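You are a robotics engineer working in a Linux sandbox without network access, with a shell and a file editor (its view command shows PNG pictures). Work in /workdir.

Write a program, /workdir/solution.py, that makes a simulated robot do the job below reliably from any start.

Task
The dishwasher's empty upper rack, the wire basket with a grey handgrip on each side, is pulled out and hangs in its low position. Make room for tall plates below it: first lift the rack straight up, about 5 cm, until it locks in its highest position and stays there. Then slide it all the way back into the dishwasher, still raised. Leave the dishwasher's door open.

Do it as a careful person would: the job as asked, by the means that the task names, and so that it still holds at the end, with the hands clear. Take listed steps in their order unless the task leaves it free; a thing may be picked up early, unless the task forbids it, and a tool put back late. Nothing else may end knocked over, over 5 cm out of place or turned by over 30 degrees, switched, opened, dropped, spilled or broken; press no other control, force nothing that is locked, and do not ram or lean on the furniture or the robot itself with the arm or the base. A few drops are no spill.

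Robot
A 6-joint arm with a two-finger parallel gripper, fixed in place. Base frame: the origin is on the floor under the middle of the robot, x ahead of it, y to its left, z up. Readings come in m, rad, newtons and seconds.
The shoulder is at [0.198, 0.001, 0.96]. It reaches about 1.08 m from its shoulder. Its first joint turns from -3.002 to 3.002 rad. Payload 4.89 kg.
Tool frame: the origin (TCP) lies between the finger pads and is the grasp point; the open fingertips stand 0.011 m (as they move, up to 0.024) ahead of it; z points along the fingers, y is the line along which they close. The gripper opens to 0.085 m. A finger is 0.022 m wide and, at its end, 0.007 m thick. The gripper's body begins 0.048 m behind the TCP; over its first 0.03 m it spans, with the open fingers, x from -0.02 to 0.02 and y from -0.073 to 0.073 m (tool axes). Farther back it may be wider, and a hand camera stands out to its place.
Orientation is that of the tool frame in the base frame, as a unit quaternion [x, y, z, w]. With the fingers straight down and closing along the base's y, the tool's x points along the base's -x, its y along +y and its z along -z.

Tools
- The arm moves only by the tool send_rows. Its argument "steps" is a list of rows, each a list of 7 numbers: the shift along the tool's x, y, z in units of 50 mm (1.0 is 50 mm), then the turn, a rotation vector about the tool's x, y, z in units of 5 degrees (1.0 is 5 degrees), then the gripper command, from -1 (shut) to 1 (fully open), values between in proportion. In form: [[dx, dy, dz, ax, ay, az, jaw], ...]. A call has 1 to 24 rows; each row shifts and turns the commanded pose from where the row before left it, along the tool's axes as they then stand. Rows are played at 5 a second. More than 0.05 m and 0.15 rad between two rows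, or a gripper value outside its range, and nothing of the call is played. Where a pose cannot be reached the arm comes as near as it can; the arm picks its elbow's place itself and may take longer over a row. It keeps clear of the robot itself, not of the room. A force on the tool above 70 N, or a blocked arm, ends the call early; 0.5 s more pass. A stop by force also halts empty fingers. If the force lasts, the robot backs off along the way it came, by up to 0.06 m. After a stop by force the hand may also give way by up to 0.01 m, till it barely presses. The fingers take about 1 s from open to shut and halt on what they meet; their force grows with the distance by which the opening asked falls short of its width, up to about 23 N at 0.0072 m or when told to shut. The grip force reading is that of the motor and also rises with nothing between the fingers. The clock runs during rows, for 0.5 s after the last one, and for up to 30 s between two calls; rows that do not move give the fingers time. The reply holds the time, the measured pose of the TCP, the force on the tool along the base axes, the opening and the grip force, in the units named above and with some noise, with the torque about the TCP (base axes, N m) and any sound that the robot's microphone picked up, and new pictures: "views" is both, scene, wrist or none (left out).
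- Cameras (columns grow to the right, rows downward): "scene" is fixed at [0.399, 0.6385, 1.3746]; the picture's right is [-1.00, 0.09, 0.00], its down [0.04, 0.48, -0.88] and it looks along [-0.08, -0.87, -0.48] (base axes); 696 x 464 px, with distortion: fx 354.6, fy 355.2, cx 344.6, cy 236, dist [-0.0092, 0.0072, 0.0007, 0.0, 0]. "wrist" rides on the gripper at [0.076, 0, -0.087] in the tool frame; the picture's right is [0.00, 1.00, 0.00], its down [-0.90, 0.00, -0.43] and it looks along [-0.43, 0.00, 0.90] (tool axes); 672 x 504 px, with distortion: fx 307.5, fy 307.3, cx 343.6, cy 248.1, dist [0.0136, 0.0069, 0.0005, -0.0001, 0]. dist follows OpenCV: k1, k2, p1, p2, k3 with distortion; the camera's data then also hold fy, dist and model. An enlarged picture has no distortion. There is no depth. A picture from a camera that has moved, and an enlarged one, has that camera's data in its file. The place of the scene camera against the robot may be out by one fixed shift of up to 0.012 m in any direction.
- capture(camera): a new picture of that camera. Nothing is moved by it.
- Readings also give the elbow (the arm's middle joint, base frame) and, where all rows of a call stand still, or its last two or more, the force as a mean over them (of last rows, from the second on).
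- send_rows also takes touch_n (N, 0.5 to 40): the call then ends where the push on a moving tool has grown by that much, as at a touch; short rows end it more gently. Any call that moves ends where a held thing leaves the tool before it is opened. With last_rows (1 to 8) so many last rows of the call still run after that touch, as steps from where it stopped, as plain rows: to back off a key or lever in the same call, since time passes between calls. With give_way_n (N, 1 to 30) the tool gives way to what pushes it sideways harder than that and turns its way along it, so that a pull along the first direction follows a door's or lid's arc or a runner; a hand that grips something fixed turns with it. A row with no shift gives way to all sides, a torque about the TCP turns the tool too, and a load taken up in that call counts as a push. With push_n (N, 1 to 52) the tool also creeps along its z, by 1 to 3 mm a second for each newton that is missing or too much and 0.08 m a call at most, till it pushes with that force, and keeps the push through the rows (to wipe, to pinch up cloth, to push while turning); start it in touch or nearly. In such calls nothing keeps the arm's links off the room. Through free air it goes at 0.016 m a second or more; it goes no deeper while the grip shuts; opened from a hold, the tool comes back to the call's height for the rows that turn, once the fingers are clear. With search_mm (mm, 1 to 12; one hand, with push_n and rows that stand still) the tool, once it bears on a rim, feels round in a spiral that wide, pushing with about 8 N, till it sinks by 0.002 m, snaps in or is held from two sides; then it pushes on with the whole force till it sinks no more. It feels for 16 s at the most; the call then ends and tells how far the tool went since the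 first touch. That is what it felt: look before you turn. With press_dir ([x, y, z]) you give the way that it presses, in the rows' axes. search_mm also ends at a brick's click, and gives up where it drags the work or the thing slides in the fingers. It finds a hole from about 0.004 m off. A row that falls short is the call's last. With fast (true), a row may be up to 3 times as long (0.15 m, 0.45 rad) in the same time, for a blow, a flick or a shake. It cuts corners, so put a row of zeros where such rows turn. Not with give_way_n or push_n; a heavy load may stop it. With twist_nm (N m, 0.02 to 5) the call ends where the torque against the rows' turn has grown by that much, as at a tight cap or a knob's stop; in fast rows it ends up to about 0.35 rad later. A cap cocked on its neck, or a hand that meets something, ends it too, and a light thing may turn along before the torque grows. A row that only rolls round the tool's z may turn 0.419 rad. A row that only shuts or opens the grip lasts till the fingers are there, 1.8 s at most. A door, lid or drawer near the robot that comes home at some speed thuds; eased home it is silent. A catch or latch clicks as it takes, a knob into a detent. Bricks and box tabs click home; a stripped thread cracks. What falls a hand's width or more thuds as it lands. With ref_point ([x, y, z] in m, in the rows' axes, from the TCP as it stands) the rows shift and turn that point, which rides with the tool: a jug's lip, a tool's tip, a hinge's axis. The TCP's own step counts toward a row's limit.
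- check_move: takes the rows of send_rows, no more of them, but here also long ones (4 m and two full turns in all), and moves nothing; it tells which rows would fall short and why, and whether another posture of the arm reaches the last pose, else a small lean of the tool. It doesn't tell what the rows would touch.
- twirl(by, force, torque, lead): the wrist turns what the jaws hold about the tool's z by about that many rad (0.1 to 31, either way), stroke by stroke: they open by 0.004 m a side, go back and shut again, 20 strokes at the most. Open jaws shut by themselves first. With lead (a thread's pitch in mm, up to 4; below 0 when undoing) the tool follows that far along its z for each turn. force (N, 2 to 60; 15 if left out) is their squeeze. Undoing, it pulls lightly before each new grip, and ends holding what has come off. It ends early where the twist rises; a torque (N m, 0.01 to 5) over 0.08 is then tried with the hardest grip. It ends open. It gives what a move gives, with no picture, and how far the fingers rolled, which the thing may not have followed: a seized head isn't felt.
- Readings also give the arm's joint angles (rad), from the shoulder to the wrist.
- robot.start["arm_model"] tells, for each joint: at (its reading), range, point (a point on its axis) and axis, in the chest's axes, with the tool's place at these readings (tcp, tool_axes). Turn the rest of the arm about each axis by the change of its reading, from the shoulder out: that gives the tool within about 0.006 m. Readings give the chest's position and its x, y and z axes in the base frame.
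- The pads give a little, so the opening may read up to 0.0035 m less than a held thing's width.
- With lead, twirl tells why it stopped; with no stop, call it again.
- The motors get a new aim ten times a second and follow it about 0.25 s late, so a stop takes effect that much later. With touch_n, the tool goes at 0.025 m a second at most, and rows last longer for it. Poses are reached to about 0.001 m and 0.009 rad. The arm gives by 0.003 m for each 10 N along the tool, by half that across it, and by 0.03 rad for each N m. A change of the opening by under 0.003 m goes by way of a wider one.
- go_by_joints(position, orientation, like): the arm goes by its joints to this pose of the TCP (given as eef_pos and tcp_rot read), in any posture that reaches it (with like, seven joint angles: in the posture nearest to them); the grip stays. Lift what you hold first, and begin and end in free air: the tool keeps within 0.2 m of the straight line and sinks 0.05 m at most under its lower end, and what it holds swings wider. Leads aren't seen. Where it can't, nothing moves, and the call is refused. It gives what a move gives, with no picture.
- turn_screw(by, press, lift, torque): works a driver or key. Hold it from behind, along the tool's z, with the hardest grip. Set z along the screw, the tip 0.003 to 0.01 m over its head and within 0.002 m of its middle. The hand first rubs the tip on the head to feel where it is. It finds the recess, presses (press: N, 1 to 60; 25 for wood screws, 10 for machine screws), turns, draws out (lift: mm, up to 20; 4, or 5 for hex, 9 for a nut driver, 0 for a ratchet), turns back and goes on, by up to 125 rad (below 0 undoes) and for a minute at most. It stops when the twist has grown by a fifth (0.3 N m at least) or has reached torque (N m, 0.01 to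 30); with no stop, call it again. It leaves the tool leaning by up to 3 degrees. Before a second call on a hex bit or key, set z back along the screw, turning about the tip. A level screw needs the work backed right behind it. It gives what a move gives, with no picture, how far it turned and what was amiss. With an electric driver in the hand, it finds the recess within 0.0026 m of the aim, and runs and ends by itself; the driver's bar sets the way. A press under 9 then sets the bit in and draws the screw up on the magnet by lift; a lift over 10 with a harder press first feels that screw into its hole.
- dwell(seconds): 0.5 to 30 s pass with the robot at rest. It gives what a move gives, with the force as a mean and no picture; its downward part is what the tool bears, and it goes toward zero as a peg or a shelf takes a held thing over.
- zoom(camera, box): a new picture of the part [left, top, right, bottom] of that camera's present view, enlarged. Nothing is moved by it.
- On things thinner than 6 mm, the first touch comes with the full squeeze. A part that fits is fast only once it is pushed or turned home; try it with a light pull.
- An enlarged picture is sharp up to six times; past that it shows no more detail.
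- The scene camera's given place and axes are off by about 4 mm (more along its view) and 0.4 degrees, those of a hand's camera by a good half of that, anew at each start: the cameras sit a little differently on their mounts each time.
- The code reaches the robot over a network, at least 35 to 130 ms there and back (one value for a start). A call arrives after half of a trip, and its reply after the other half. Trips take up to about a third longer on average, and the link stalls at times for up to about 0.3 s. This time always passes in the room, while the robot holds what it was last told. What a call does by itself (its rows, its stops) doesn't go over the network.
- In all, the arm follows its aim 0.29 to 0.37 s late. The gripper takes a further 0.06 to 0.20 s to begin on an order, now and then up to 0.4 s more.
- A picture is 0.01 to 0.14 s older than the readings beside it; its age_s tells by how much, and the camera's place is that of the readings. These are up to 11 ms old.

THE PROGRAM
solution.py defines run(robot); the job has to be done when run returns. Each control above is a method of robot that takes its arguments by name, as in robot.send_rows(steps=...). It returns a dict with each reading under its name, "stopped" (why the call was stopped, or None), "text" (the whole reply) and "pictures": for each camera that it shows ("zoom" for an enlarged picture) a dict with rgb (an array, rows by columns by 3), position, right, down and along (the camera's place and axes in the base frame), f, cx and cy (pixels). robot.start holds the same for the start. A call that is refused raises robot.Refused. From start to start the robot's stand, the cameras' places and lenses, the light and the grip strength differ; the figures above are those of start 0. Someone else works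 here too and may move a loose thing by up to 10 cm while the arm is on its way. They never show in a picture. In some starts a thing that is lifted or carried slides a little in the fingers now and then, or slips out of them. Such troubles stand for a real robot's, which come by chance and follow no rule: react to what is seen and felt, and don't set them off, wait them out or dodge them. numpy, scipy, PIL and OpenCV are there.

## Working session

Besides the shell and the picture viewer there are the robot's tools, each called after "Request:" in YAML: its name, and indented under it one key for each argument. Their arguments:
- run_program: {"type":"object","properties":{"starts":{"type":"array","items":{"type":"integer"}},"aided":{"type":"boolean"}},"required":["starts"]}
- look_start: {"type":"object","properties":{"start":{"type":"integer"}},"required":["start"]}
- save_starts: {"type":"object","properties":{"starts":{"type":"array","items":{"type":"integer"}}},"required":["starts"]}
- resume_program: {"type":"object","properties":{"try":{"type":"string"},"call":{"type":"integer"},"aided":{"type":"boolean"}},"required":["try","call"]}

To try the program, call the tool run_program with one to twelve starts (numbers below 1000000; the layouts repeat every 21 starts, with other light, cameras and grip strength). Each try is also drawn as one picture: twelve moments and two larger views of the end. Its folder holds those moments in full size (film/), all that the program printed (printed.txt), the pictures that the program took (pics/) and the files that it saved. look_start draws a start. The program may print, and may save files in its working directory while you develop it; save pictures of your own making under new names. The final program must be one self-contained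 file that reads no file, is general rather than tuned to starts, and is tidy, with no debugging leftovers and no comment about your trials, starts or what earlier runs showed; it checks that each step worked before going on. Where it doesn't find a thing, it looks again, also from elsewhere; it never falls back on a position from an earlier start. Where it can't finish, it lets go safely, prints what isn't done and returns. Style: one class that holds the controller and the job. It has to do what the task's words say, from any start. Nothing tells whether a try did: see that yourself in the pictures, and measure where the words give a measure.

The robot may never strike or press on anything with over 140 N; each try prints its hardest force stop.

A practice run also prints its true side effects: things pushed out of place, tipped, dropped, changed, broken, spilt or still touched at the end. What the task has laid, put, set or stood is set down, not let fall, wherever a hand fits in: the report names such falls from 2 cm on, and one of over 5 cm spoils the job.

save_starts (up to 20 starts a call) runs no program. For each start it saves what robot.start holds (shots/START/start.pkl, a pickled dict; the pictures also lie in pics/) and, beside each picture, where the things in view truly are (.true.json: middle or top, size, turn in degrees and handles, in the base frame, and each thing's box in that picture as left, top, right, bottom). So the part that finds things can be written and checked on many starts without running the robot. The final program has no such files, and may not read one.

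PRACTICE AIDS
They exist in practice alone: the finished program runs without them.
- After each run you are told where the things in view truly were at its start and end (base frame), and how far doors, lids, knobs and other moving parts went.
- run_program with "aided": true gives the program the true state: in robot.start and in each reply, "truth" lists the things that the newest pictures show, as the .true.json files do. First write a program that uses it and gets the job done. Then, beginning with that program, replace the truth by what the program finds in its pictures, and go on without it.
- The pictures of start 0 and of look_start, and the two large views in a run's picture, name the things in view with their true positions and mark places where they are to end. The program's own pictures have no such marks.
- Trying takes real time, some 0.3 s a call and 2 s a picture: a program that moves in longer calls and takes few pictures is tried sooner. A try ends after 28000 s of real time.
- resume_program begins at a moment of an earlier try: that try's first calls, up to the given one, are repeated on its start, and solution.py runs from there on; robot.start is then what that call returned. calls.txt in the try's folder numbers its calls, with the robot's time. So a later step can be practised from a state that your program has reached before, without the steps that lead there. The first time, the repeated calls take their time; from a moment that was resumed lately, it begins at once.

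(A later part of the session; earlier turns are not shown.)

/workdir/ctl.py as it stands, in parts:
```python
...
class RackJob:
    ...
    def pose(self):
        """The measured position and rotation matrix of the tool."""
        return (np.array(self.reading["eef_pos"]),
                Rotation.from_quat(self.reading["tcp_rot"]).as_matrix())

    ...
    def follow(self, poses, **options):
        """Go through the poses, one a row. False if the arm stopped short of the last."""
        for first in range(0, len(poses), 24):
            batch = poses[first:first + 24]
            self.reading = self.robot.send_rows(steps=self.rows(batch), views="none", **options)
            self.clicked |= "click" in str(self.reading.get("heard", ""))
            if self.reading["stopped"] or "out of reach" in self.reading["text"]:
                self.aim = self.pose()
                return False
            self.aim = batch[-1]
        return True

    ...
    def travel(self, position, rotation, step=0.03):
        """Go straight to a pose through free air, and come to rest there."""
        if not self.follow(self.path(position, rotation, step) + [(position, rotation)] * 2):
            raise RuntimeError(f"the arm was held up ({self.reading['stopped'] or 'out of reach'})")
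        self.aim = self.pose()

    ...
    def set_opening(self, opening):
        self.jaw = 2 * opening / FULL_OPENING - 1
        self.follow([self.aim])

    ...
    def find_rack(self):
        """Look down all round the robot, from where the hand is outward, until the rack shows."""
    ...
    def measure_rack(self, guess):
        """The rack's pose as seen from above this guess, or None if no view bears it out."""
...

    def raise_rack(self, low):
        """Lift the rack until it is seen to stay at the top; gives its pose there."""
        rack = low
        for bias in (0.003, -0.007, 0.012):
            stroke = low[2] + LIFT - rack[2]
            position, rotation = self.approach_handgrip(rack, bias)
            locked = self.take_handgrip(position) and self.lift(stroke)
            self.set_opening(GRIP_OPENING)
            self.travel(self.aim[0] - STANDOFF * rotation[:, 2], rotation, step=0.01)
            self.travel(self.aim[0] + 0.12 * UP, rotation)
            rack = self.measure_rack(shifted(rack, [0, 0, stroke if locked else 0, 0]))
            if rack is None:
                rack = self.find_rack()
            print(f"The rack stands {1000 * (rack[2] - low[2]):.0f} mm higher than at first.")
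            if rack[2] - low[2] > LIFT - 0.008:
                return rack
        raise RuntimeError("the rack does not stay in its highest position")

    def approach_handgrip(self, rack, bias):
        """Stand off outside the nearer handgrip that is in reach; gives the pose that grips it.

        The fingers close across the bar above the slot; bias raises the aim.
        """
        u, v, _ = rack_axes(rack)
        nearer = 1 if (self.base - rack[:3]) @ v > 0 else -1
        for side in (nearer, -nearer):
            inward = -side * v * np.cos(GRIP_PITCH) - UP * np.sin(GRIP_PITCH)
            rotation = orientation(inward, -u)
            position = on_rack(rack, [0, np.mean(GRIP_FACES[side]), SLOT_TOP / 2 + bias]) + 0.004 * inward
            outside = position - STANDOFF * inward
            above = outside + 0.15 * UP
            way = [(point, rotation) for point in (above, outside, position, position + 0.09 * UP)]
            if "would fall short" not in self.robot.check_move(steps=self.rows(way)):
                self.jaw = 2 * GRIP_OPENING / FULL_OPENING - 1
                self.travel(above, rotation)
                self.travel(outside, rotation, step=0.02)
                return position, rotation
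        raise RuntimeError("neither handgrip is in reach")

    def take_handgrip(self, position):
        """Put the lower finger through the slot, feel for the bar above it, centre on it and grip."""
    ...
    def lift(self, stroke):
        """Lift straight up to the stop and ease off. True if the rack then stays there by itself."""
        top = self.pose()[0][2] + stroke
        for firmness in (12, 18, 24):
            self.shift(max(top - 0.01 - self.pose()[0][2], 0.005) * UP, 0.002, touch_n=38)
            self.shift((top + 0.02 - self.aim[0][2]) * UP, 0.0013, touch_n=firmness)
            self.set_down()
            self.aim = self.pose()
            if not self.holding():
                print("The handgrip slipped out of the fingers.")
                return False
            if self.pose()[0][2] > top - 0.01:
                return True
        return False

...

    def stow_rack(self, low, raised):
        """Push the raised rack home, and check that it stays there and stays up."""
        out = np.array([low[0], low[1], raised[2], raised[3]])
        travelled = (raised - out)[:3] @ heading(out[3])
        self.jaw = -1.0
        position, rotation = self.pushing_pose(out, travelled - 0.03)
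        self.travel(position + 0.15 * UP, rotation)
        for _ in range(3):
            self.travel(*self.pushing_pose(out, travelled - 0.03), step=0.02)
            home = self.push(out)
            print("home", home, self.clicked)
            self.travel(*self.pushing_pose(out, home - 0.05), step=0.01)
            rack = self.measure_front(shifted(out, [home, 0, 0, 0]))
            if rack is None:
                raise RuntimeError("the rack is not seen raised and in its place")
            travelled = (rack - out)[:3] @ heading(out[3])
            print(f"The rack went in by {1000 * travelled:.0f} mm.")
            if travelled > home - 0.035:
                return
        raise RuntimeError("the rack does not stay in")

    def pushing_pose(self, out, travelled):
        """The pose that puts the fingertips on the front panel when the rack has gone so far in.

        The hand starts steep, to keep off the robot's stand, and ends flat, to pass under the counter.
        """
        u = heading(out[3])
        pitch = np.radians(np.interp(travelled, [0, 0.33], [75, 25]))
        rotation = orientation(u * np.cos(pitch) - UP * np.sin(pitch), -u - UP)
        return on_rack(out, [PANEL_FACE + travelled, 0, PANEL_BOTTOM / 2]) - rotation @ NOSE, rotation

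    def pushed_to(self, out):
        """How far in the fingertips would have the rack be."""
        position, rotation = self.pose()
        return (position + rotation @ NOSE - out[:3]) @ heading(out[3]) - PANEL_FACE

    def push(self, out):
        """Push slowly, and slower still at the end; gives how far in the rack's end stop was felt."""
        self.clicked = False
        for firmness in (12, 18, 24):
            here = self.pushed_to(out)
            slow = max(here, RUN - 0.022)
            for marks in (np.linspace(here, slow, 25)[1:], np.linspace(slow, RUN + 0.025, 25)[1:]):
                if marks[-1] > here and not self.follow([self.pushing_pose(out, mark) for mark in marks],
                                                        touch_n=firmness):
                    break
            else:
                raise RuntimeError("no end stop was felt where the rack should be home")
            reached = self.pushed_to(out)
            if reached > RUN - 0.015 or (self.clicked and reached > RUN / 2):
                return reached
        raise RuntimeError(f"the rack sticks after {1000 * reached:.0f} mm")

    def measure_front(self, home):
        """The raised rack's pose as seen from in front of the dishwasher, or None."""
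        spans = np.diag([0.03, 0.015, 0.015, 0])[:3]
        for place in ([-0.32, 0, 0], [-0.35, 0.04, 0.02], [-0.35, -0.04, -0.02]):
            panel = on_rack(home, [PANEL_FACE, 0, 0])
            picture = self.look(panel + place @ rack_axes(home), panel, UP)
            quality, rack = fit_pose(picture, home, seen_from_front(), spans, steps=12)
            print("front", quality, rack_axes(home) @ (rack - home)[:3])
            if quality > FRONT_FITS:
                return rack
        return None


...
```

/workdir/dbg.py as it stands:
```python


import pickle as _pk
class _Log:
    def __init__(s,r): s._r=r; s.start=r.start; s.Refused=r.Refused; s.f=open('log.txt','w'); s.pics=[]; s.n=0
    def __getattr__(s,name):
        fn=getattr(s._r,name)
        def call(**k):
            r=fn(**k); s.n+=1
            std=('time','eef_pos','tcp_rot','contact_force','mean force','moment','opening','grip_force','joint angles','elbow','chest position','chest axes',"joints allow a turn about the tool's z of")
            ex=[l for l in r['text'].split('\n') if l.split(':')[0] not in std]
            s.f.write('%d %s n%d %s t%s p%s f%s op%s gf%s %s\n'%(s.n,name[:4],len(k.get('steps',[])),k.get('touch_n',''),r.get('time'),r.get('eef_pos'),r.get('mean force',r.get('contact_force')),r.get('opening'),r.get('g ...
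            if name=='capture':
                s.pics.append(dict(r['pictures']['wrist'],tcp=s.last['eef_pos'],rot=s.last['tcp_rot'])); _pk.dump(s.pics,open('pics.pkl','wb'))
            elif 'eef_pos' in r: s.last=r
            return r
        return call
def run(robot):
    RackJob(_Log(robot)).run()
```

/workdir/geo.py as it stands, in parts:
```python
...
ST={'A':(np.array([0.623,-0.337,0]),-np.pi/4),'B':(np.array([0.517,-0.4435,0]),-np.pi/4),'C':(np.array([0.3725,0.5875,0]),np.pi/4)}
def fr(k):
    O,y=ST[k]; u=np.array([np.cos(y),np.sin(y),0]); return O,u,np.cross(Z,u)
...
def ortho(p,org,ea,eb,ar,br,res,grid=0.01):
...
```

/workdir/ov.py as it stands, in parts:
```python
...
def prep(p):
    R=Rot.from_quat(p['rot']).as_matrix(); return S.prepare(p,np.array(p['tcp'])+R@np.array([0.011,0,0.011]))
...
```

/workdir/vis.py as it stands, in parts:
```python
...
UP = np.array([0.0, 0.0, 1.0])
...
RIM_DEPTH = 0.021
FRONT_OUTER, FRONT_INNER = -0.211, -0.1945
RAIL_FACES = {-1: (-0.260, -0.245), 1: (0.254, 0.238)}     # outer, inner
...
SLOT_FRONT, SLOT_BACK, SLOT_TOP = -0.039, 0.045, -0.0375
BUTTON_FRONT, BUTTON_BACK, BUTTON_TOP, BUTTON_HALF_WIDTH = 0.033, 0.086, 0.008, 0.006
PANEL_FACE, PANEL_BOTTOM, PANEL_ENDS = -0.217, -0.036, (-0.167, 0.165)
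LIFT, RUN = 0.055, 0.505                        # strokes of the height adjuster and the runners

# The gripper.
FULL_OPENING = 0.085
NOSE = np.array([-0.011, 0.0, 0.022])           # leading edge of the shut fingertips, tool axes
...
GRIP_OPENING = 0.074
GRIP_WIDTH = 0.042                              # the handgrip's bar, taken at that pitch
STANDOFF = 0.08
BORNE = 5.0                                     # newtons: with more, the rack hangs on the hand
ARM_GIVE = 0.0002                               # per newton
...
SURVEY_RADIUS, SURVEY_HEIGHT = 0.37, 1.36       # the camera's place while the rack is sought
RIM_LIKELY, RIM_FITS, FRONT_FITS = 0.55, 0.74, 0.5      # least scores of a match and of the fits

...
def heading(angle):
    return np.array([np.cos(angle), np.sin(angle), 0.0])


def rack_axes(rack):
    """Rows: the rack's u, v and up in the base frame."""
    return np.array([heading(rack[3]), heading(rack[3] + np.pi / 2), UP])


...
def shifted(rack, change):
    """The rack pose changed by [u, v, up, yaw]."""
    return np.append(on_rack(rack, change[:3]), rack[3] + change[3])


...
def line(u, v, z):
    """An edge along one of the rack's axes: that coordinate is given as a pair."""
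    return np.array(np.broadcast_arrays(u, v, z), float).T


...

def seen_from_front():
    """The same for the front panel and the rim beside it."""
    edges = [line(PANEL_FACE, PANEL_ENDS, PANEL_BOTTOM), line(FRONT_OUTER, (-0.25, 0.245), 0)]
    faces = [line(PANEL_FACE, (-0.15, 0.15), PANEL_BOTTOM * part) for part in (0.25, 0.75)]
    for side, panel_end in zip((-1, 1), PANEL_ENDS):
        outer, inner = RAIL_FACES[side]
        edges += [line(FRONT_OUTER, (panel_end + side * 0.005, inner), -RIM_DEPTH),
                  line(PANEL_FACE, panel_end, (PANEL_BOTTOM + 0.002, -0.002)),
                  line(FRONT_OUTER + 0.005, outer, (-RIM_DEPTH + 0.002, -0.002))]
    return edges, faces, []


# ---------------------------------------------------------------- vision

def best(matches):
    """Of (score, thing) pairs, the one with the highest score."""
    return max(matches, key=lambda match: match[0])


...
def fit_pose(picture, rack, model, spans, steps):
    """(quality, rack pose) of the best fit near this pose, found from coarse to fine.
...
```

Request:
run_program:
  starts: [5,15,2,4,10,12]

```text
start 5: the program ran to its end; ended at 97 s after 29 calls; force stops 0; side effects: none; picture: runs/008_start5/film.png
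truly, at the start (base frame, m): upper rack middle [0.537, -0.474, 0.612], slid to 0.055 (shut 0.0, open 0.055); upper rack carriage middle [0.555, -0.646, 0.602], slid to 0.505 (shut 0.0, open 0.505); right rack release button middle [0.381, -0.666, 0.685], slid to -0.0 (shut 0.0, open 0.003); right folding tine row middle [0.521, -0.653, 0.58], turned to 68.0 degrees (shut 0.0, open 68.0)
truly, at the end (base frame, m): upper rack middle [0.895, -0.831, 0.667], slid to 0.0004 (shut 0.0, open 0.055); upper rack carriage middle [0.912, -1.003, 0.602], slid to -0.0 (shut 0.0, open 0.505)
truly, parts that move: upper rack slides from 0 (shut) to 55 (open) mm: 55 at the start, 0 to 55 on the way, 0.4 at the end; upper rack carriage slides from 0 (shut) to 505 (open) mm: 505 at the start, -0 to 505 on the way, -0 at the end; right rack release button slides from 0 (shut) to 3 (open) mm: -0 at the start, -0 to -0 on the way, -0 at the end; right folding tine row turns from 0 (shut) to 68 (open) degrees: 68 at the start, 68 to 68 on the way, 68 at the end; kitchen unit cupboard door turns from 0 (shut) to 94 (open) degrees: 0 at the start, 0 to 0 on the way, 0 at the end; upper spray arm turns from 0 (shut) to 360 (open) degrees: 0 at the start, 0 to 0 on the way, 0 at the end; left folding tine row turns from 0 (shut) to 68 (open) degrees: 0 at the start, 0 to 0 on the way, 0 at the end; telescopic rail slides from 0 (shut) to 252 (open) mm: 252.5 at the start, -0 to 252.5 on the way, -0 at the end
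The rack stands 55 mm higher than at first.
home 0.5045365123411591 True
front 0.79867506 [-0.01375  -0.006125 -0.0015  ]
The rack went in by 491 mm.
Done: the rack is locked in its highest position and is all the way in.

start 15: the program ran to its end; ended at 95 s after 31 calls; force stops 0; side effects: none; picture: runs/008_start15/film.png
truly, at the start (base frame, m): upper rack middle [0.644, -0.367, 0.612], slid to 0.055 (shut 0.0, open 0.055); upper rack carriage middle [0.661, -0.54, 0.602], slid to 0.505 (shut 0.0, open 0.505)
truly, at the end (base frame, m): upper rack middle [1.001, -0.724, 0.667], slid to 0.0004 (shut 0.0, open 0.055); upper rack carriage middle [1.018, -0.897, 0.602], slid to -0.0 (shut 0.0, open 0.505)
truly, parts that move: upper rack slides from 0 (shut) to 55 (open) mm: 55 at the start, 0 to 55 on the way, 0.4 at the end; upper rack carriage slides from 0 (shut) to 505 (open) mm: 505 at the start, -0 to 505 on the way, -0 at the end; right rack release button slides from 0 (shut) to 3 (open) mm: -0 at the start, -0 to -0 on the way, -0 at the end; right folding tine row turns from 0 (shut) to 68 (open) degrees: 68 at the start, 68 to 68 on the way, 68 at the end; kitchen unit cupboard door turns from 0 (shut) to 94 (open) degrees: 0 at the start, 0 to 0 on the way, 0 at the end; upper spray arm turns from 0 (shut) to 360 (open) degrees: 0 at the start, 0 to 0 on the way, 0 at the end; telescopic rail slides from 0 (shut) to 252 (open) mm: 252.5 at the start, -0 to 252.5 on the way, -0 at the end; left folding tine row turns from 0 (shut) to 68 (open) degrees: 0 at the start, 0 to 0 on the way, 0 at the end
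The rack stands 55 mm higher than at first.
home 0.497163129852774 True
front 0.7455083 [-0.00125 -0.00625  0.0085 ]
The rack went in by 496 mm.
Done: the rack is locked in its highest position and is all the way in.

start 2: the program ran to its end; ended at 92 s after 29 calls; force stops 0; side effects: none; picture: runs/008_start2/film.png
truly, at the start (base frame, m): upper rack middle [0.538, -0.473, 0.612], slid to 0.055 (shut 0.0, open 0.055); upper rack carriage middle [0.555, -0.646, 0.602], slid to 0.505 (shut 0.0, open 0.505); left rack release button middle [0.739, -0.307, 0.685], slid to -0.0 (shut 0.0, open 0.003)
truly, at the end (base frame, m): upper rack middle [0.895, -0.83, 0.667], slid to 0.0004 (shut 0.0, open 0.055); upper rack carriage middle [0.912, -1.003, 0.602], slid to -0.0 (shut 0.0, open 0.505)
truly, parts that move: upper rack slides from 0 (shut) to 55 (open) mm: 55 at the start, 0.4 to 55 on the way, 0.4 at the end; upper rack carriage slides from 0 (shut) to 505 (open) mm: 505 at the start, -0 to 505 on the way, -0 at the end; left rack release button slides from 0 (shut) to 3 (open) mm: -0 at the start, -0 to -0 on the way, -0 at the end; right rack release button slides from 0 (shut) to 3 (open) mm: -0 at the start, -0 to -0 on the way, -0 at the end; right folding tine row turns from 0 (shut) to 68 (open) degrees: 68 at the start, 68 to 68 on the way, 68 at the end; kitchen unit cupboard door turns from 0 (shut) to 94 (open) degrees: 0 at the start, 0 to 0 on the way, 0 at the end; upper spray arm turns from 0 (shut) to 360 (open) degrees: 0 at the start, 0 to 0 on the way, 0 at the end; telescopic rail slides from 0 (shut) to 252 (open) mm: 252.5 at the start, -0 to 252.5 on the way, -0 at the end
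The rack stands 55 mm higher than at first.
home 0.5007268765268208 True
front 0.73786694 [-0.00925  -0.0075    0.002375]
The rack went in by 491 mm.
Done: the rack is locked in its highest position and is all the way in.

start 4: the program ran to its end; ended at 92 s after 29 calls; force stops 0; side effects: none; picture: runs/008_start4/film.png
truly, at the start (base frame, m): upper rack middle [0.403, 0.608, 0.612], slid to 0.055 (shut 0.0, open 0.055); upper rack carriage middle [0.575, 0.625, 0.602], slid to 0.505 (shut 0.0, open 0.505); right rack release button middle [0.595, 0.452, 0.685], slid to -0.0 (shut 0.0, open 0.003); right folding tine row middle [0.583, 0.592, 0.58], turned to 68.0 degrees (shut 0.0, open 68.0)
truly, at the end (base frame, m): upper rack middle [0.76, 0.965, 0.667], slid to 0.0004 (shut 0.0, open 0.055); upper rack carriage middle [0.932, 0.982, 0.602], slid to -0.0 (shut 0.0, open 0.505)
truly, parts that move: upper rack slides from 0 (shut) to 55 (open) mm: 55 at the start, 0.4 to 55 on the way, 0.4 at the end; upper rack carriage slides from 0 (shut) to 505 (open) mm: 505 at the start, -0 to 505 on the way, -0 at the end; right rack release button slides from 0 (shut) to 3 (open) mm: -0 at the start, -0 to -0 on the way, -0 at the end; right folding tine row turns from 0 (shut) to 68 (open) degrees: 68 at the start, 68 to 68 on the way, 68 at the end; kitchen unit cupboard door turns from 0 (shut) to 94 (open) degrees: 0 at the start, 0 to 0 on the way, 0 at the end; upper spray arm turns from 0 (shut) to 360 (open) degrees: 0 at the start, 0 to 0 on the way, -0 at the end; telescopic rail slides from 0 (shut) to 252 (open) mm: 252.5 at the start, -0 to 252.5 on the way, -0 at the end; left folding tine row turns from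 0 (shut) to 68 (open) degrees: 0 at the start, 0 to 0 on the way, 0 at the end
The rack stands 54 mm higher than at first.
home 0.5011996023071686 True
front 0.7215308 [-0.009    -0.004     0.001375]
The rack went in by 492 mm.
Done: the rack is locked in its highest position and is all the way in.

start 10: the program ran to its end; ended at 94 s after 29 calls; force stops 0; side effects: none; picture: runs/008_start10/film.png
truly, at the start (base frame, m): upper rack middle [0.403, 0.608, 0.612], slid to 0.055 (shut 0.0, open 0.055); upper rack carriage middle [0.575, 0.625, 0.602], slid to 0.505 (shut 0.0, open 0.505); right rack release button middle [0.595, 0.452, 0.685], slid to -0.0 (shut 0.0, open 0.003)
truly, at the end (base frame, m): upper rack middle [0.76, 0.965, 0.667], slid to 0.0004 (shut 0.0, open 0.055); upper rack carriage middle [0.932, 0.982, 0.602], slid to -0.0 (shut 0.0, open 0.505)
truly, parts that move: upper rack slides from 0 (shut) to 55 (open) mm: 55 at the start, 0.4 to 55 on the way, 0.4 at the end; upper rack carriage slides from 0 (shut) to 505 (open) mm: 505 at the start, -0 to 505 on the way, -0 at the end; right rack release button slides from 0 (shut) to 3 (open) mm: -0 at the start, -0 to -0 on the way, -0 at the end; right folding tine row turns from 0 (shut) to 68 (open) degrees: 68 at the start, 68 to 68 on the way, 68 at the end; kitchen unit cupboard door turns from 0 (shut) to 94 (open) degrees: 0 at the start, 0 to 0 on the way, 0 at the end; upper spray arm turns from 0 (shut) to 360 (open) degrees: 0 at the start, 0 to 0 on the way, 0 at the end; left folding tine row turns from 0 (shut) to 68 (open) degrees: 0 at the start, 0 to 0 on the way, 0 at the end; telescopic rail slides from 0 (shut) to 252 (open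) mm: 252.5 at the start, -0 to 252.5 on the way, -0 at the end
The rack stands 54 mm higher than at first.
home 0.5038633081830021 True
front 0.8009482 [ 0.045     0.021125 -0.001625]
The rack went in by 549 mm.
Done: the rack is locked in its highest position and is all the way in.

start 12: the program ran to its end; ended at 97 s after 31 calls; force stops 0; side effects: none; picture: runs/008_start12/film.png
truly, at the start (base frame, m): upper rack middle [0.644, -0.367, 0.612], slid to 0.055 (shut 0.0, open 0.055); upper rack carriage middle [0.661, -0.54, 0.602], slid to 0.505 (shut 0.0, open 0.505); right rack release button middle [0.487, -0.56, 0.685], slid to -0.0 (shut 0.0, open 0.003); left rack release button middle [0.846, -0.201, 0.685], slid to -0.0 (shut 0.0, open 0.003); upper spray arm middle [0.667, -0.383, 0.511], turned to 0.0 degrees (shut 0.0, open 360.0)
truly, at the end (base frame, m): upper rack middle [1.001, -0.724, 0.667], slid to 0.0004 (shut 0.0, open 0.055); upper rack carriage middle [1.018, -0.897, 0.602], slid to -0.0 (shut 0.0, open 0.505)
truly, parts that move: upper rack slides from 0 (shut) to 55 (open) mm: 55 at the start, 0 to 55 on the way, 0.4 at the end; upper rack carriage slides from 0 (shut) to 505 (open) mm: 505 at the start, -0 to 505 on the way, -0 at the end; right rack release button slides from 0 (shut) to 3 (open) mm: -0 at the start, -0 to -0 on the way, -0 at the end; left rack release button slides from 0 (shut) to 3 (open) mm: -0 at the start, -0 to -0 on the way, -0 at the end; upper spray arm turns from 0 (shut) to 360 (open) degrees: 0 at the start, 0 to 0 on the way, 0 at the end; right folding tine row turns from 0 (shut) to 68 (open) degrees: 68 at the start, 68 to 68 on the way, 68 at the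 end; kitchen unit cupboard door turns from 0 (shut) to 94 (open) degrees: 0 at the start, 0 to 0 on the way, 0 at the end; left folding tine row turns from 0 (shut) to 68 (open) degrees: 0 at the start, 0 to 0 on the way, 0 at the end
The rack stands 55 mm higher than at first.
home 0.5049547665050004 True
front 0.81052315 [ 0.04425   0.021125 -0.001625]
The rack went in by 549 mm.
Done: the rack is locked in its highest position and is all the way in.
```

```bash
cd /workdir && sed -n 12,22p runs/008_start5/log.txt | cut -c1-200; sed -n 22,31p runs/008_start15/log.txt | cut -c1-200
cat > t_front.py <<'EOF'
import numpy as np,cv2,pickle,glob,re
import geo
def load():
    out=[]
    for d in sorted(glob.glob('runs/00[789]_start*')+glob.glob('runs/01?_start*')):
        try: P=pickle.load(open(d+'/pics.pkl','rb'))
        except Exception: continue
        s=int(re.findall(r'start(\d+)',d)[0]); k='ACB'[s%3]
        O,y=geo.ST[k]; u=geo.fr(k)[1]
        if abs(P[-1]['along'][2])>0.2: continue
        out.append((d,P[-1],np.append(O+u*0.505+[0,0,0.7346],y)))
    return out
if __name__=='__main__':
    ims=[]
    for d,p,r in load()[3:7]:
        u=np.array([np.cos(r[3]),np.sin(r[3]),0]); v=np.cross([0,0,1],u)
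        im=geo.ortho(p,r[:3]-0.217*u,v,np.array([0,0,1.]),(0.30,-0.30),(0.03,-0.07),0.0004,grid=0.02)
        ims.append(np.clip(im*1.3,0,255).astype(np.uint8)); print(d)
    cv2.imwrite('f1.png',np.vstack(ims))
EOF
python t_front.py
```

```text
12 send n1  t33.8 p[0.3386, -0.6199, 0.6604] f[-0.44, -0.02, -0.08] op0.0423 gf33.8 []
13 send n23 38 t39.1 p[0.3386, -0.6198, 0.7041] f[-1.4, -0.4, -21.3] op0.0423 gf34.4 []
14 send n24 12 t42.4 p[0.339, -0.6202, 0.7158] f[-1.5, -2.2, -20.5] op0.0427 gf34.6 ["stopped in row 13: the force on the tool changed by as much as was asked; the commanded pose now lies on the row's
15 dwel n0  t43.6 p[0.339, -0.6202, 0.7157] f[-0.07, -2.18, -21.33] op0.0427 gf34.9 []
16 send n3  t44.9 p[0.3391, -0.6203, 0.7154] f[2.0, 3.5, -7.5] op0.0427 gf34.7 []
17 dwel n0  t46.1 p[0.3391, -0.6204, 0.7154] f[1.65, 3.02, -3.6] op0.0427 gf34.6 []
18 send n1  t48.5 p[0.3391, -0.6205, 0.7155] f[0.21, 0.19, -3.2] op0.0744 gf0.1 []
19 send n10  t51.3 p[0.2883, -0.6695, 0.7487] f[-0.25, -0.25, 0.28] op0.0744 gf0.0 []
20 send n7  t53.5 p[0.2894, -0.6699, 0.868] f[0.04, 0.25, 0.52] op0.0744 gf0.0 []
21 send n17  t57.6 p[0.4759, -0.403, 1.167] f[-0.19, 0.28, 0.57] op0.0744 gf0.1 []
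22 capt n0  tNone pNone fNone opNone gfNone 
22 send n7  t53.4 p[0.4036, -0.5646, 0.8649] f[0.04, 0.01, 0.18] op0.0748 gf0.1 []
23 send n17  t57.4 p[0.5871, -0.2974, 1.1591] f[-0.05, 0.47, 0.39] op0.0748 gf0.1 []
24 capt n0  tNone pNone fNone opNone gfNone 
25 send n14  t64.2 p[0.4422, -0.1512, 0.8754] f[-0.22, -0.19, 0.12] op0.0001 gf19.6 []
26 send n10  t67.0 p[0.442, -0.1547, 0.7258] f[0.18, -0.36, 0.12] op0.0001 gf19.7 []
27 send n24 12 t87.8 p[0.797, -0.5089, 0.7105] f[-1.6, 1.8, 2.1] op0.0001 gf17.1 []
28 send n24 12 t90.8 p[0.8076, -0.5201, 0.7091] f[-0.4, 0.7, 0.7] op0.0001 gf20.0 ['heard: click', "stopped in row 12: the force on the tool changed by as much as was asked; the commanded pose now lie
29 send n8  t93.1 p[0.7725, -0.4858, 0.7078] f[0.13, -0.01, 0.16] op0.0001 gf20.1 []
30 send n7  t95.2 p[0.6749, -0.3865, 0.758] f[-0.93, 0.56, 0.2] op0.0001 gf20.2 []
31 capt n0  tNone pNone fNone opNone gfNone 
runs/008_start10
runs/008_start12
runs/008_start15
runs/008_start2
```

View /workdir/f1.png

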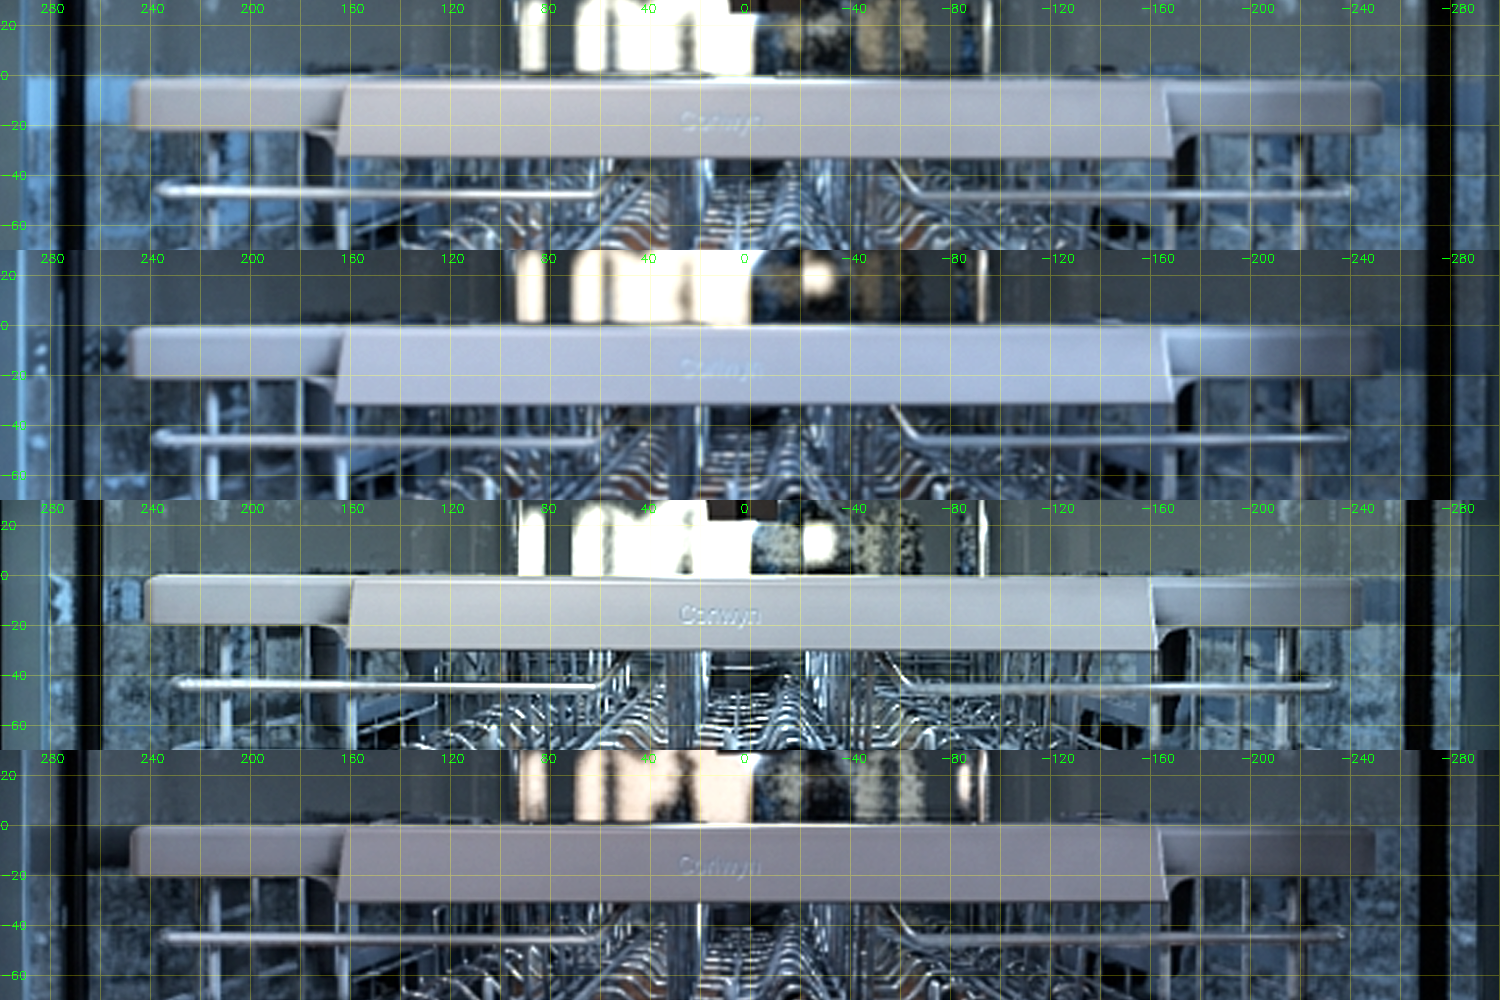

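```bash
cd /workdir && python - <<'EOF'
v=open('vis.py').read()
old=v[v.index("def seen_from_front():"):v.index("# ---------------------------------------------------------------- vision")]
new='''def seen_from_front():
    """The same for the front panel and the rim beside it.

    The few upright edges are what tells the distance, so they count several times.
    """
    edges = [line(PANEL_FACE, PANEL_ENDS, PANEL_BOTTOM), line(FRONT_OUTER, (-0.25, 0.245), 0)]
    faces = [line(PANEL_FACE, (-0.15, 0.15), PANEL_BOTTOM * part) for part in (0.25, 0.75)]
    for side, panel_end in zip((-1, 1), PANEL_ENDS):
        outer, inner = RAIL_FACES[side]
        edges += [line(FRONT_OUTER, (panel_end + side * 0.015, inner), -RIM_DEPTH)]
        edges += 6 * [line((PANEL_FACE, FRONT_OUTER), panel_end, (PANEL_BOTTOM + 0.002, -0.002)),
                      line(FRONT_OUTER + 0.005, outer, (-RIM_DEPTH + 0.002, -0.002))]
    return edges, faces, []


'''
v=v.replace(old,new).replace("-0.217, -0.036, (-0.167, 0.165)","-0.217, -0.031, (-0.167, 0.165)")
v=v.replace('''"""An edge along one of the rack's axes: that coordinate is given as a pair."""''','''"""The two ends of a line on the rack; a coordinate that changes along it is given as a pair."""''')
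open('vis.py','w').write(v)
EOF
cat > t_front2.py <<'EOF'
import numpy as np,time
import vis as S, ov, t_front
spans=np.diag([0.03,0.015,0.015,0])[:3]
rng=np.random.default_rng(0)
for d,p,r in t_front.load():
    P=ov.prep(p); res=[]
    for k in range(3):
        g=S.shifted(r,np.r_[rng.uniform(-1,1,3)*[0.015,0.006,0.008],0]); t=time.time()
        q,f=S.fit_pose(P,g,S.seen_from_front(),spans,12)
        res.append('%.2f %s'%(q,np.round(1000*S.rack_axes(r)@(f-r)[:3]).astype(int)))
    neg=[]
    for ch in ([0,0,0.028,0],[0,0,0.055,0],[0.07,0,0,0],[-0.07,0,0,0],[0,0,-0.055,0]):
        q,f=S.fit_pose(P,S.shifted(r,np.array(ch)),S.seen_from_front(),spans,12); neg.append('%.2f'%q)
    print(d,res,neg,'%.2fs'%(time.time()-t))
EOF
python t_front2.py
```

```text
runs/007_start1 ['0.83 [-15  -2   2]', '0.84 [-13  -1   2]', '0.84 [-13  -1   2]'] ['0.58', '0.56', '0.59', '0.77', '0.60'] 0.59s
runs/007_start15 ['0.83 [7 1 0]', '0.83 [6 1 0]', '0.83 [6 1 0]'] ['0.56', '0.51', '0.58', '0.74', '0.55'] 0.56s
runs/007_start5 ['0.89 [-8 -3  0]', '0.90 [-8 -3  0]', '0.90 [-9 -3  0]'] ['0.57', '0.53', '0.59', '0.74', '0.55'] 0.46s
runs/008_start10 ['0.85 [-4 -1 -1]', '0.84 [-4  0 -1]', '0.85 [-4  0 -1]'] ['0.58', '0.51', '0.62', '0.71', '0.58'] 0.59s
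runs/008_start12 ['0.86 [-3 -1  0]', '0.85 [-16  -7   1]', '0.86 [-15  -6   0]'] ['0.56', '0.49', '0.58', '0.71', '0.62'] 0.60s
runs/008_start15 ['0.82 [6 0 1]', '0.82 [7 0 1]', '0.83 [7 0 1]'] ['0.57', '0.56', '0.67', '0.71', '0.54'] 0.53s
runs/008_start2 ['0.80 [-9 -4  1]', '0.82 [-3  0  0]', '0.82 [-4  0  1]'] ['0.54', '0.54', '0.60', '0.73', '0.57'] 0.51s
runs/008_start4 ['0.84 [-2 -3  2]', '0.84 [-2 -3  1]', '0.84 [-2 -3  2]'] ['0.50', '0.51', '0.57', '0.71', '0.55'] 0.51s
runs/008_start5 ['0.89 [-8 -3  0]', '0.88 [-5  0  0]', '0.88 [-6 -1  0]'] ['0.56', '0.51', '0.58', '0.74', '0.59'] 0.46s
```

```bash
cd /workdir && python - <<'EOF'
s=open('ctl.py').read()
old=s[s.index("    def raise_rack(self, low):"):s.index("    def approach_handgrip(")]
new='''    def raise_rack(self, low):
        """Lift the rack until it is seen to stay at the top; gives its pose there."""
        rack, misses = low, 0
        for _ in range(5):
            stroke = low[2] + LIFT - rack[2]
            position, rotation = self.approach_handgrip(rack, AIM_BIASES[misses % len(AIM_BIASES)])
            taken = self.take_handgrip(position)
            misses += not taken
            locked = taken and self.lift(stroke)
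            felt_height = self.pose()[0][2] - SLOT_TOP / 2
            self.set_opening(GRIP_OPENING)
            self.travel(self.aim[0] - STANDOFF * rotation[:, 2], rotation, step=0.01)
            self.travel(self.aim[0] + 0.12 * UP, rotation)

            rack = self.measure_rack(shifted(rack, [0, 0, stroke if locked else 0, 0]))
            if rack is None:
                rack = self.find_rack()
            print(f"The rack stands {1000 * (rack[2] - low[2]):.0f} mm higher than at first.")
            if rack[2] > low[2] + LIFT - HEIGHT_TOLERANCE:
                if locked:
                    rack[2] = felt_height           # truer than what the camera tells
                return rack
        raise RuntimeError("the rack does not stay in its highest position")

'''
s=s.replace(old,new)
s=s.replace("if self.pose()[0][2] > top - 0.01:","if self.pose()[0][2] > top - HEIGHT_TOLERANCE:")
old=s[s.index("    def stow_rack(self, low, raised):"):s.index("    def pushing_pose(")]
new='''    def stow_rack(self, low, raised):
        """Push the raised rack home, and check that it stays there and stays up."""
        out = np.array([low[0], low[1], raised[2], raised[3]])
        travelled = (raised - out)[:3] @ heading(out[3])
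        self.jaw = -1.0
        position, rotation = self.pushing_pose(out, travelled - 0.03)
        self.travel(position + 0.15 * UP, rotation)
        for _ in range(3):
            self.travel(*self.pushing_pose(out, travelled - 0.03), step=0.02)
            home = self.push_home(out)
            self.travel(*self.pushing_pose(out, home - 0.05), step=0.01)
            rack = self.measure_front(shifted(out, [home, 0, 0, 0]))
            if rack is None or rack[2] < out[2] - HEIGHT_TOLERANCE:
                raise RuntimeError("the rack is not seen raised and in its place")
            travelled = (rack - out)[:3] @ heading(out[3])
            if travelled > home - 0.025:
                print(f"The rack went in by {1000 * home:.0f} mm, to its end stop.")
                return
        raise RuntimeError("the rack does not stay in")

'''
s=s.replace(old,new)
old=s[s.index("    def push(self, out):"):s.index("    def measure_front(")]
new='''    def push(self, out, travelled, firmness):
        """Push in one call, the slower the shorter the way. False if the rack stopped short."""
        here = self.pushed_to(out)
        poses = [self.pushing_pose(out, mark) for mark in np.linspace(here, travelled, ROWS + 1)[1:]]
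        return here > travelled or self.follow(poses, touch_n=firmness)

    def push_home(self, out):
        """Ease the rack in until its catch clicks or it goes no farther; gives how far it went."""
        self.clicked = False
        for firmness in (12, 18, 24):
            if self.push(out, RUN - 0.022, firmness) and self.push(out, RUN + 0.025, firmness):
                raise RuntimeError("no end stop was felt where the rack should be home")
            reached = self.pushed_to(out)
            if self.clicked and reached > RUN / 2:
                return reached
        if reached < RUN - 0.015:
            raise RuntimeError(f"the rack sticks after {1000 * reached:.0f} mm")
        return reached

'''
s=s.replace(old,new)
s=s.replace('''            print("front", quality, rack_axes(home) @ (rack - home)[:3])
''','')
s=s.replace("range(0, len(poses), 24)","range(0, len(poses), ROWS)").replace("first + 24]","first + ROWS]")
open('ctl.py','w').write(s)
v=open('vis.py').read()
v=v.replace("0.55, 0.74, 0.5 ","0.55, 0.74, 0.68")
v=v.replace('''# The gripper.
''','''HEIGHT_TOLERANCE = 0.012                        # well under the way to the next lower notch

# The arm and the gripper.
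ROWS = 24                                       # the most that one call takes
''').replace('''the runners

HEIGHT''','''the runners
HEIGHT''')
v=v.replace('''STANDOFF = 0.08
''','''AIM_BIASES = (0.003, -0.007, 0.012)             # added to the aim's height, the next after a miss
STANDOFF = 0.08
''')
open('vis.py','w').write(v)
EOF
cat >> dbg.py <<'EOF'

_fp=fit_pose
_Q=open('q.txt','w')
def fit_pose(picture,rack,model,spans,steps):
    q,r=_fp(picture,rack,model,spans,steps)
    _Q.write('%s %.3f %s %s\n'%('front' if len(spans)==3 else 'top',q,np.round(r,4).tolist(),np.round(1000*rack_axes(rack)@(r-rack)[:3]).tolist())); _Q.flush()
    return q,r
_rc=rim_candidates
def rim_candidates(*a,**k):
    c=_rc(*a,**k); _Q.write('cand %.3f\n'%best(c)[0]); return c
EOF
cat vis.py ctl.py dbg.py > solution.py && sed -n 18,50p solution.py
```

```text
UP = np.array([0.0, 0.0, 1.0])

# The rack's measures, in its own axes. Side -1 is the right one, +1 the left.
RIM_HEIGHTS = np.arange(0.64, 0.761, 0.02)      # above the floor, where the rim is sought
RIM_DEPTH = 0.021
FRONT_OUTER, FRONT_INNER = -0.211, -0.1945
RAIL_FACES = {-1: (-0.260, -0.245), 1: (0.254, 0.238)}     # outer, inner
GRIP_FACES = {-1: (-0.2605, -0.2435), 1: (0.2595, 0.2425)}
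GRIP_FRONT, GRIP_BOTTOM = -0.067, -0.087
SLOT_FRONT, SLOT_BACK, SLOT_TOP = -0.039, 0.045, -0.0375
BUTTON_FRONT, BUTTON_BACK, BUTTON_TOP, BUTTON_HALF_WIDTH = 0.033, 0.086, 0.008, 0.006
PANEL_FACE, PANEL_BOTTOM, PANEL_ENDS = -0.217, -0.031, (-0.167, 0.165)
LIFT, RUN = 0.055, 0.505                        # strokes of the height adjuster and the runners
HEIGHT_TOLERANCE = 0.012                        # well under the way to the next lower notch

# The arm and the gripper.
ROWS = 24                                       # the most that one call takes
FULL_OPENING = 0.085
NOSE = np.array([-0.011, 0.0, 0.022])           # leading edge of the shut fingertips, tool axes
FINGER_TIP = np.array([0.011, 0.0, 0.024])      # their edge nearest the top of the picture
GRIP_PITCH = np.radians(28)                     # below level, as the finger enters the slot
GRIP_OPENING = 0.074
GRIP_WIDTH = 0.042                              # the handgrip's bar, taken at that pitch
AIM_BIASES = (0.003, -0.007, 0.012)             # added to the aim's height, the next after a miss
STANDOFF = 0.08
BORNE = 5.0                                     # newtons: with more, the rack hangs on the hand
ARM_GIVE = 0.0002                               # per newton

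# Looking.
SURVEY_RADIUS, SURVEY_HEIGHT = 0.37, 1.36       # the camera's place while the rack is sought
RIM_LIKELY, RIM_FITS, FRONT_FITS = 0.55, 0.74, 0.68     # least scores of a match and of the fits
```

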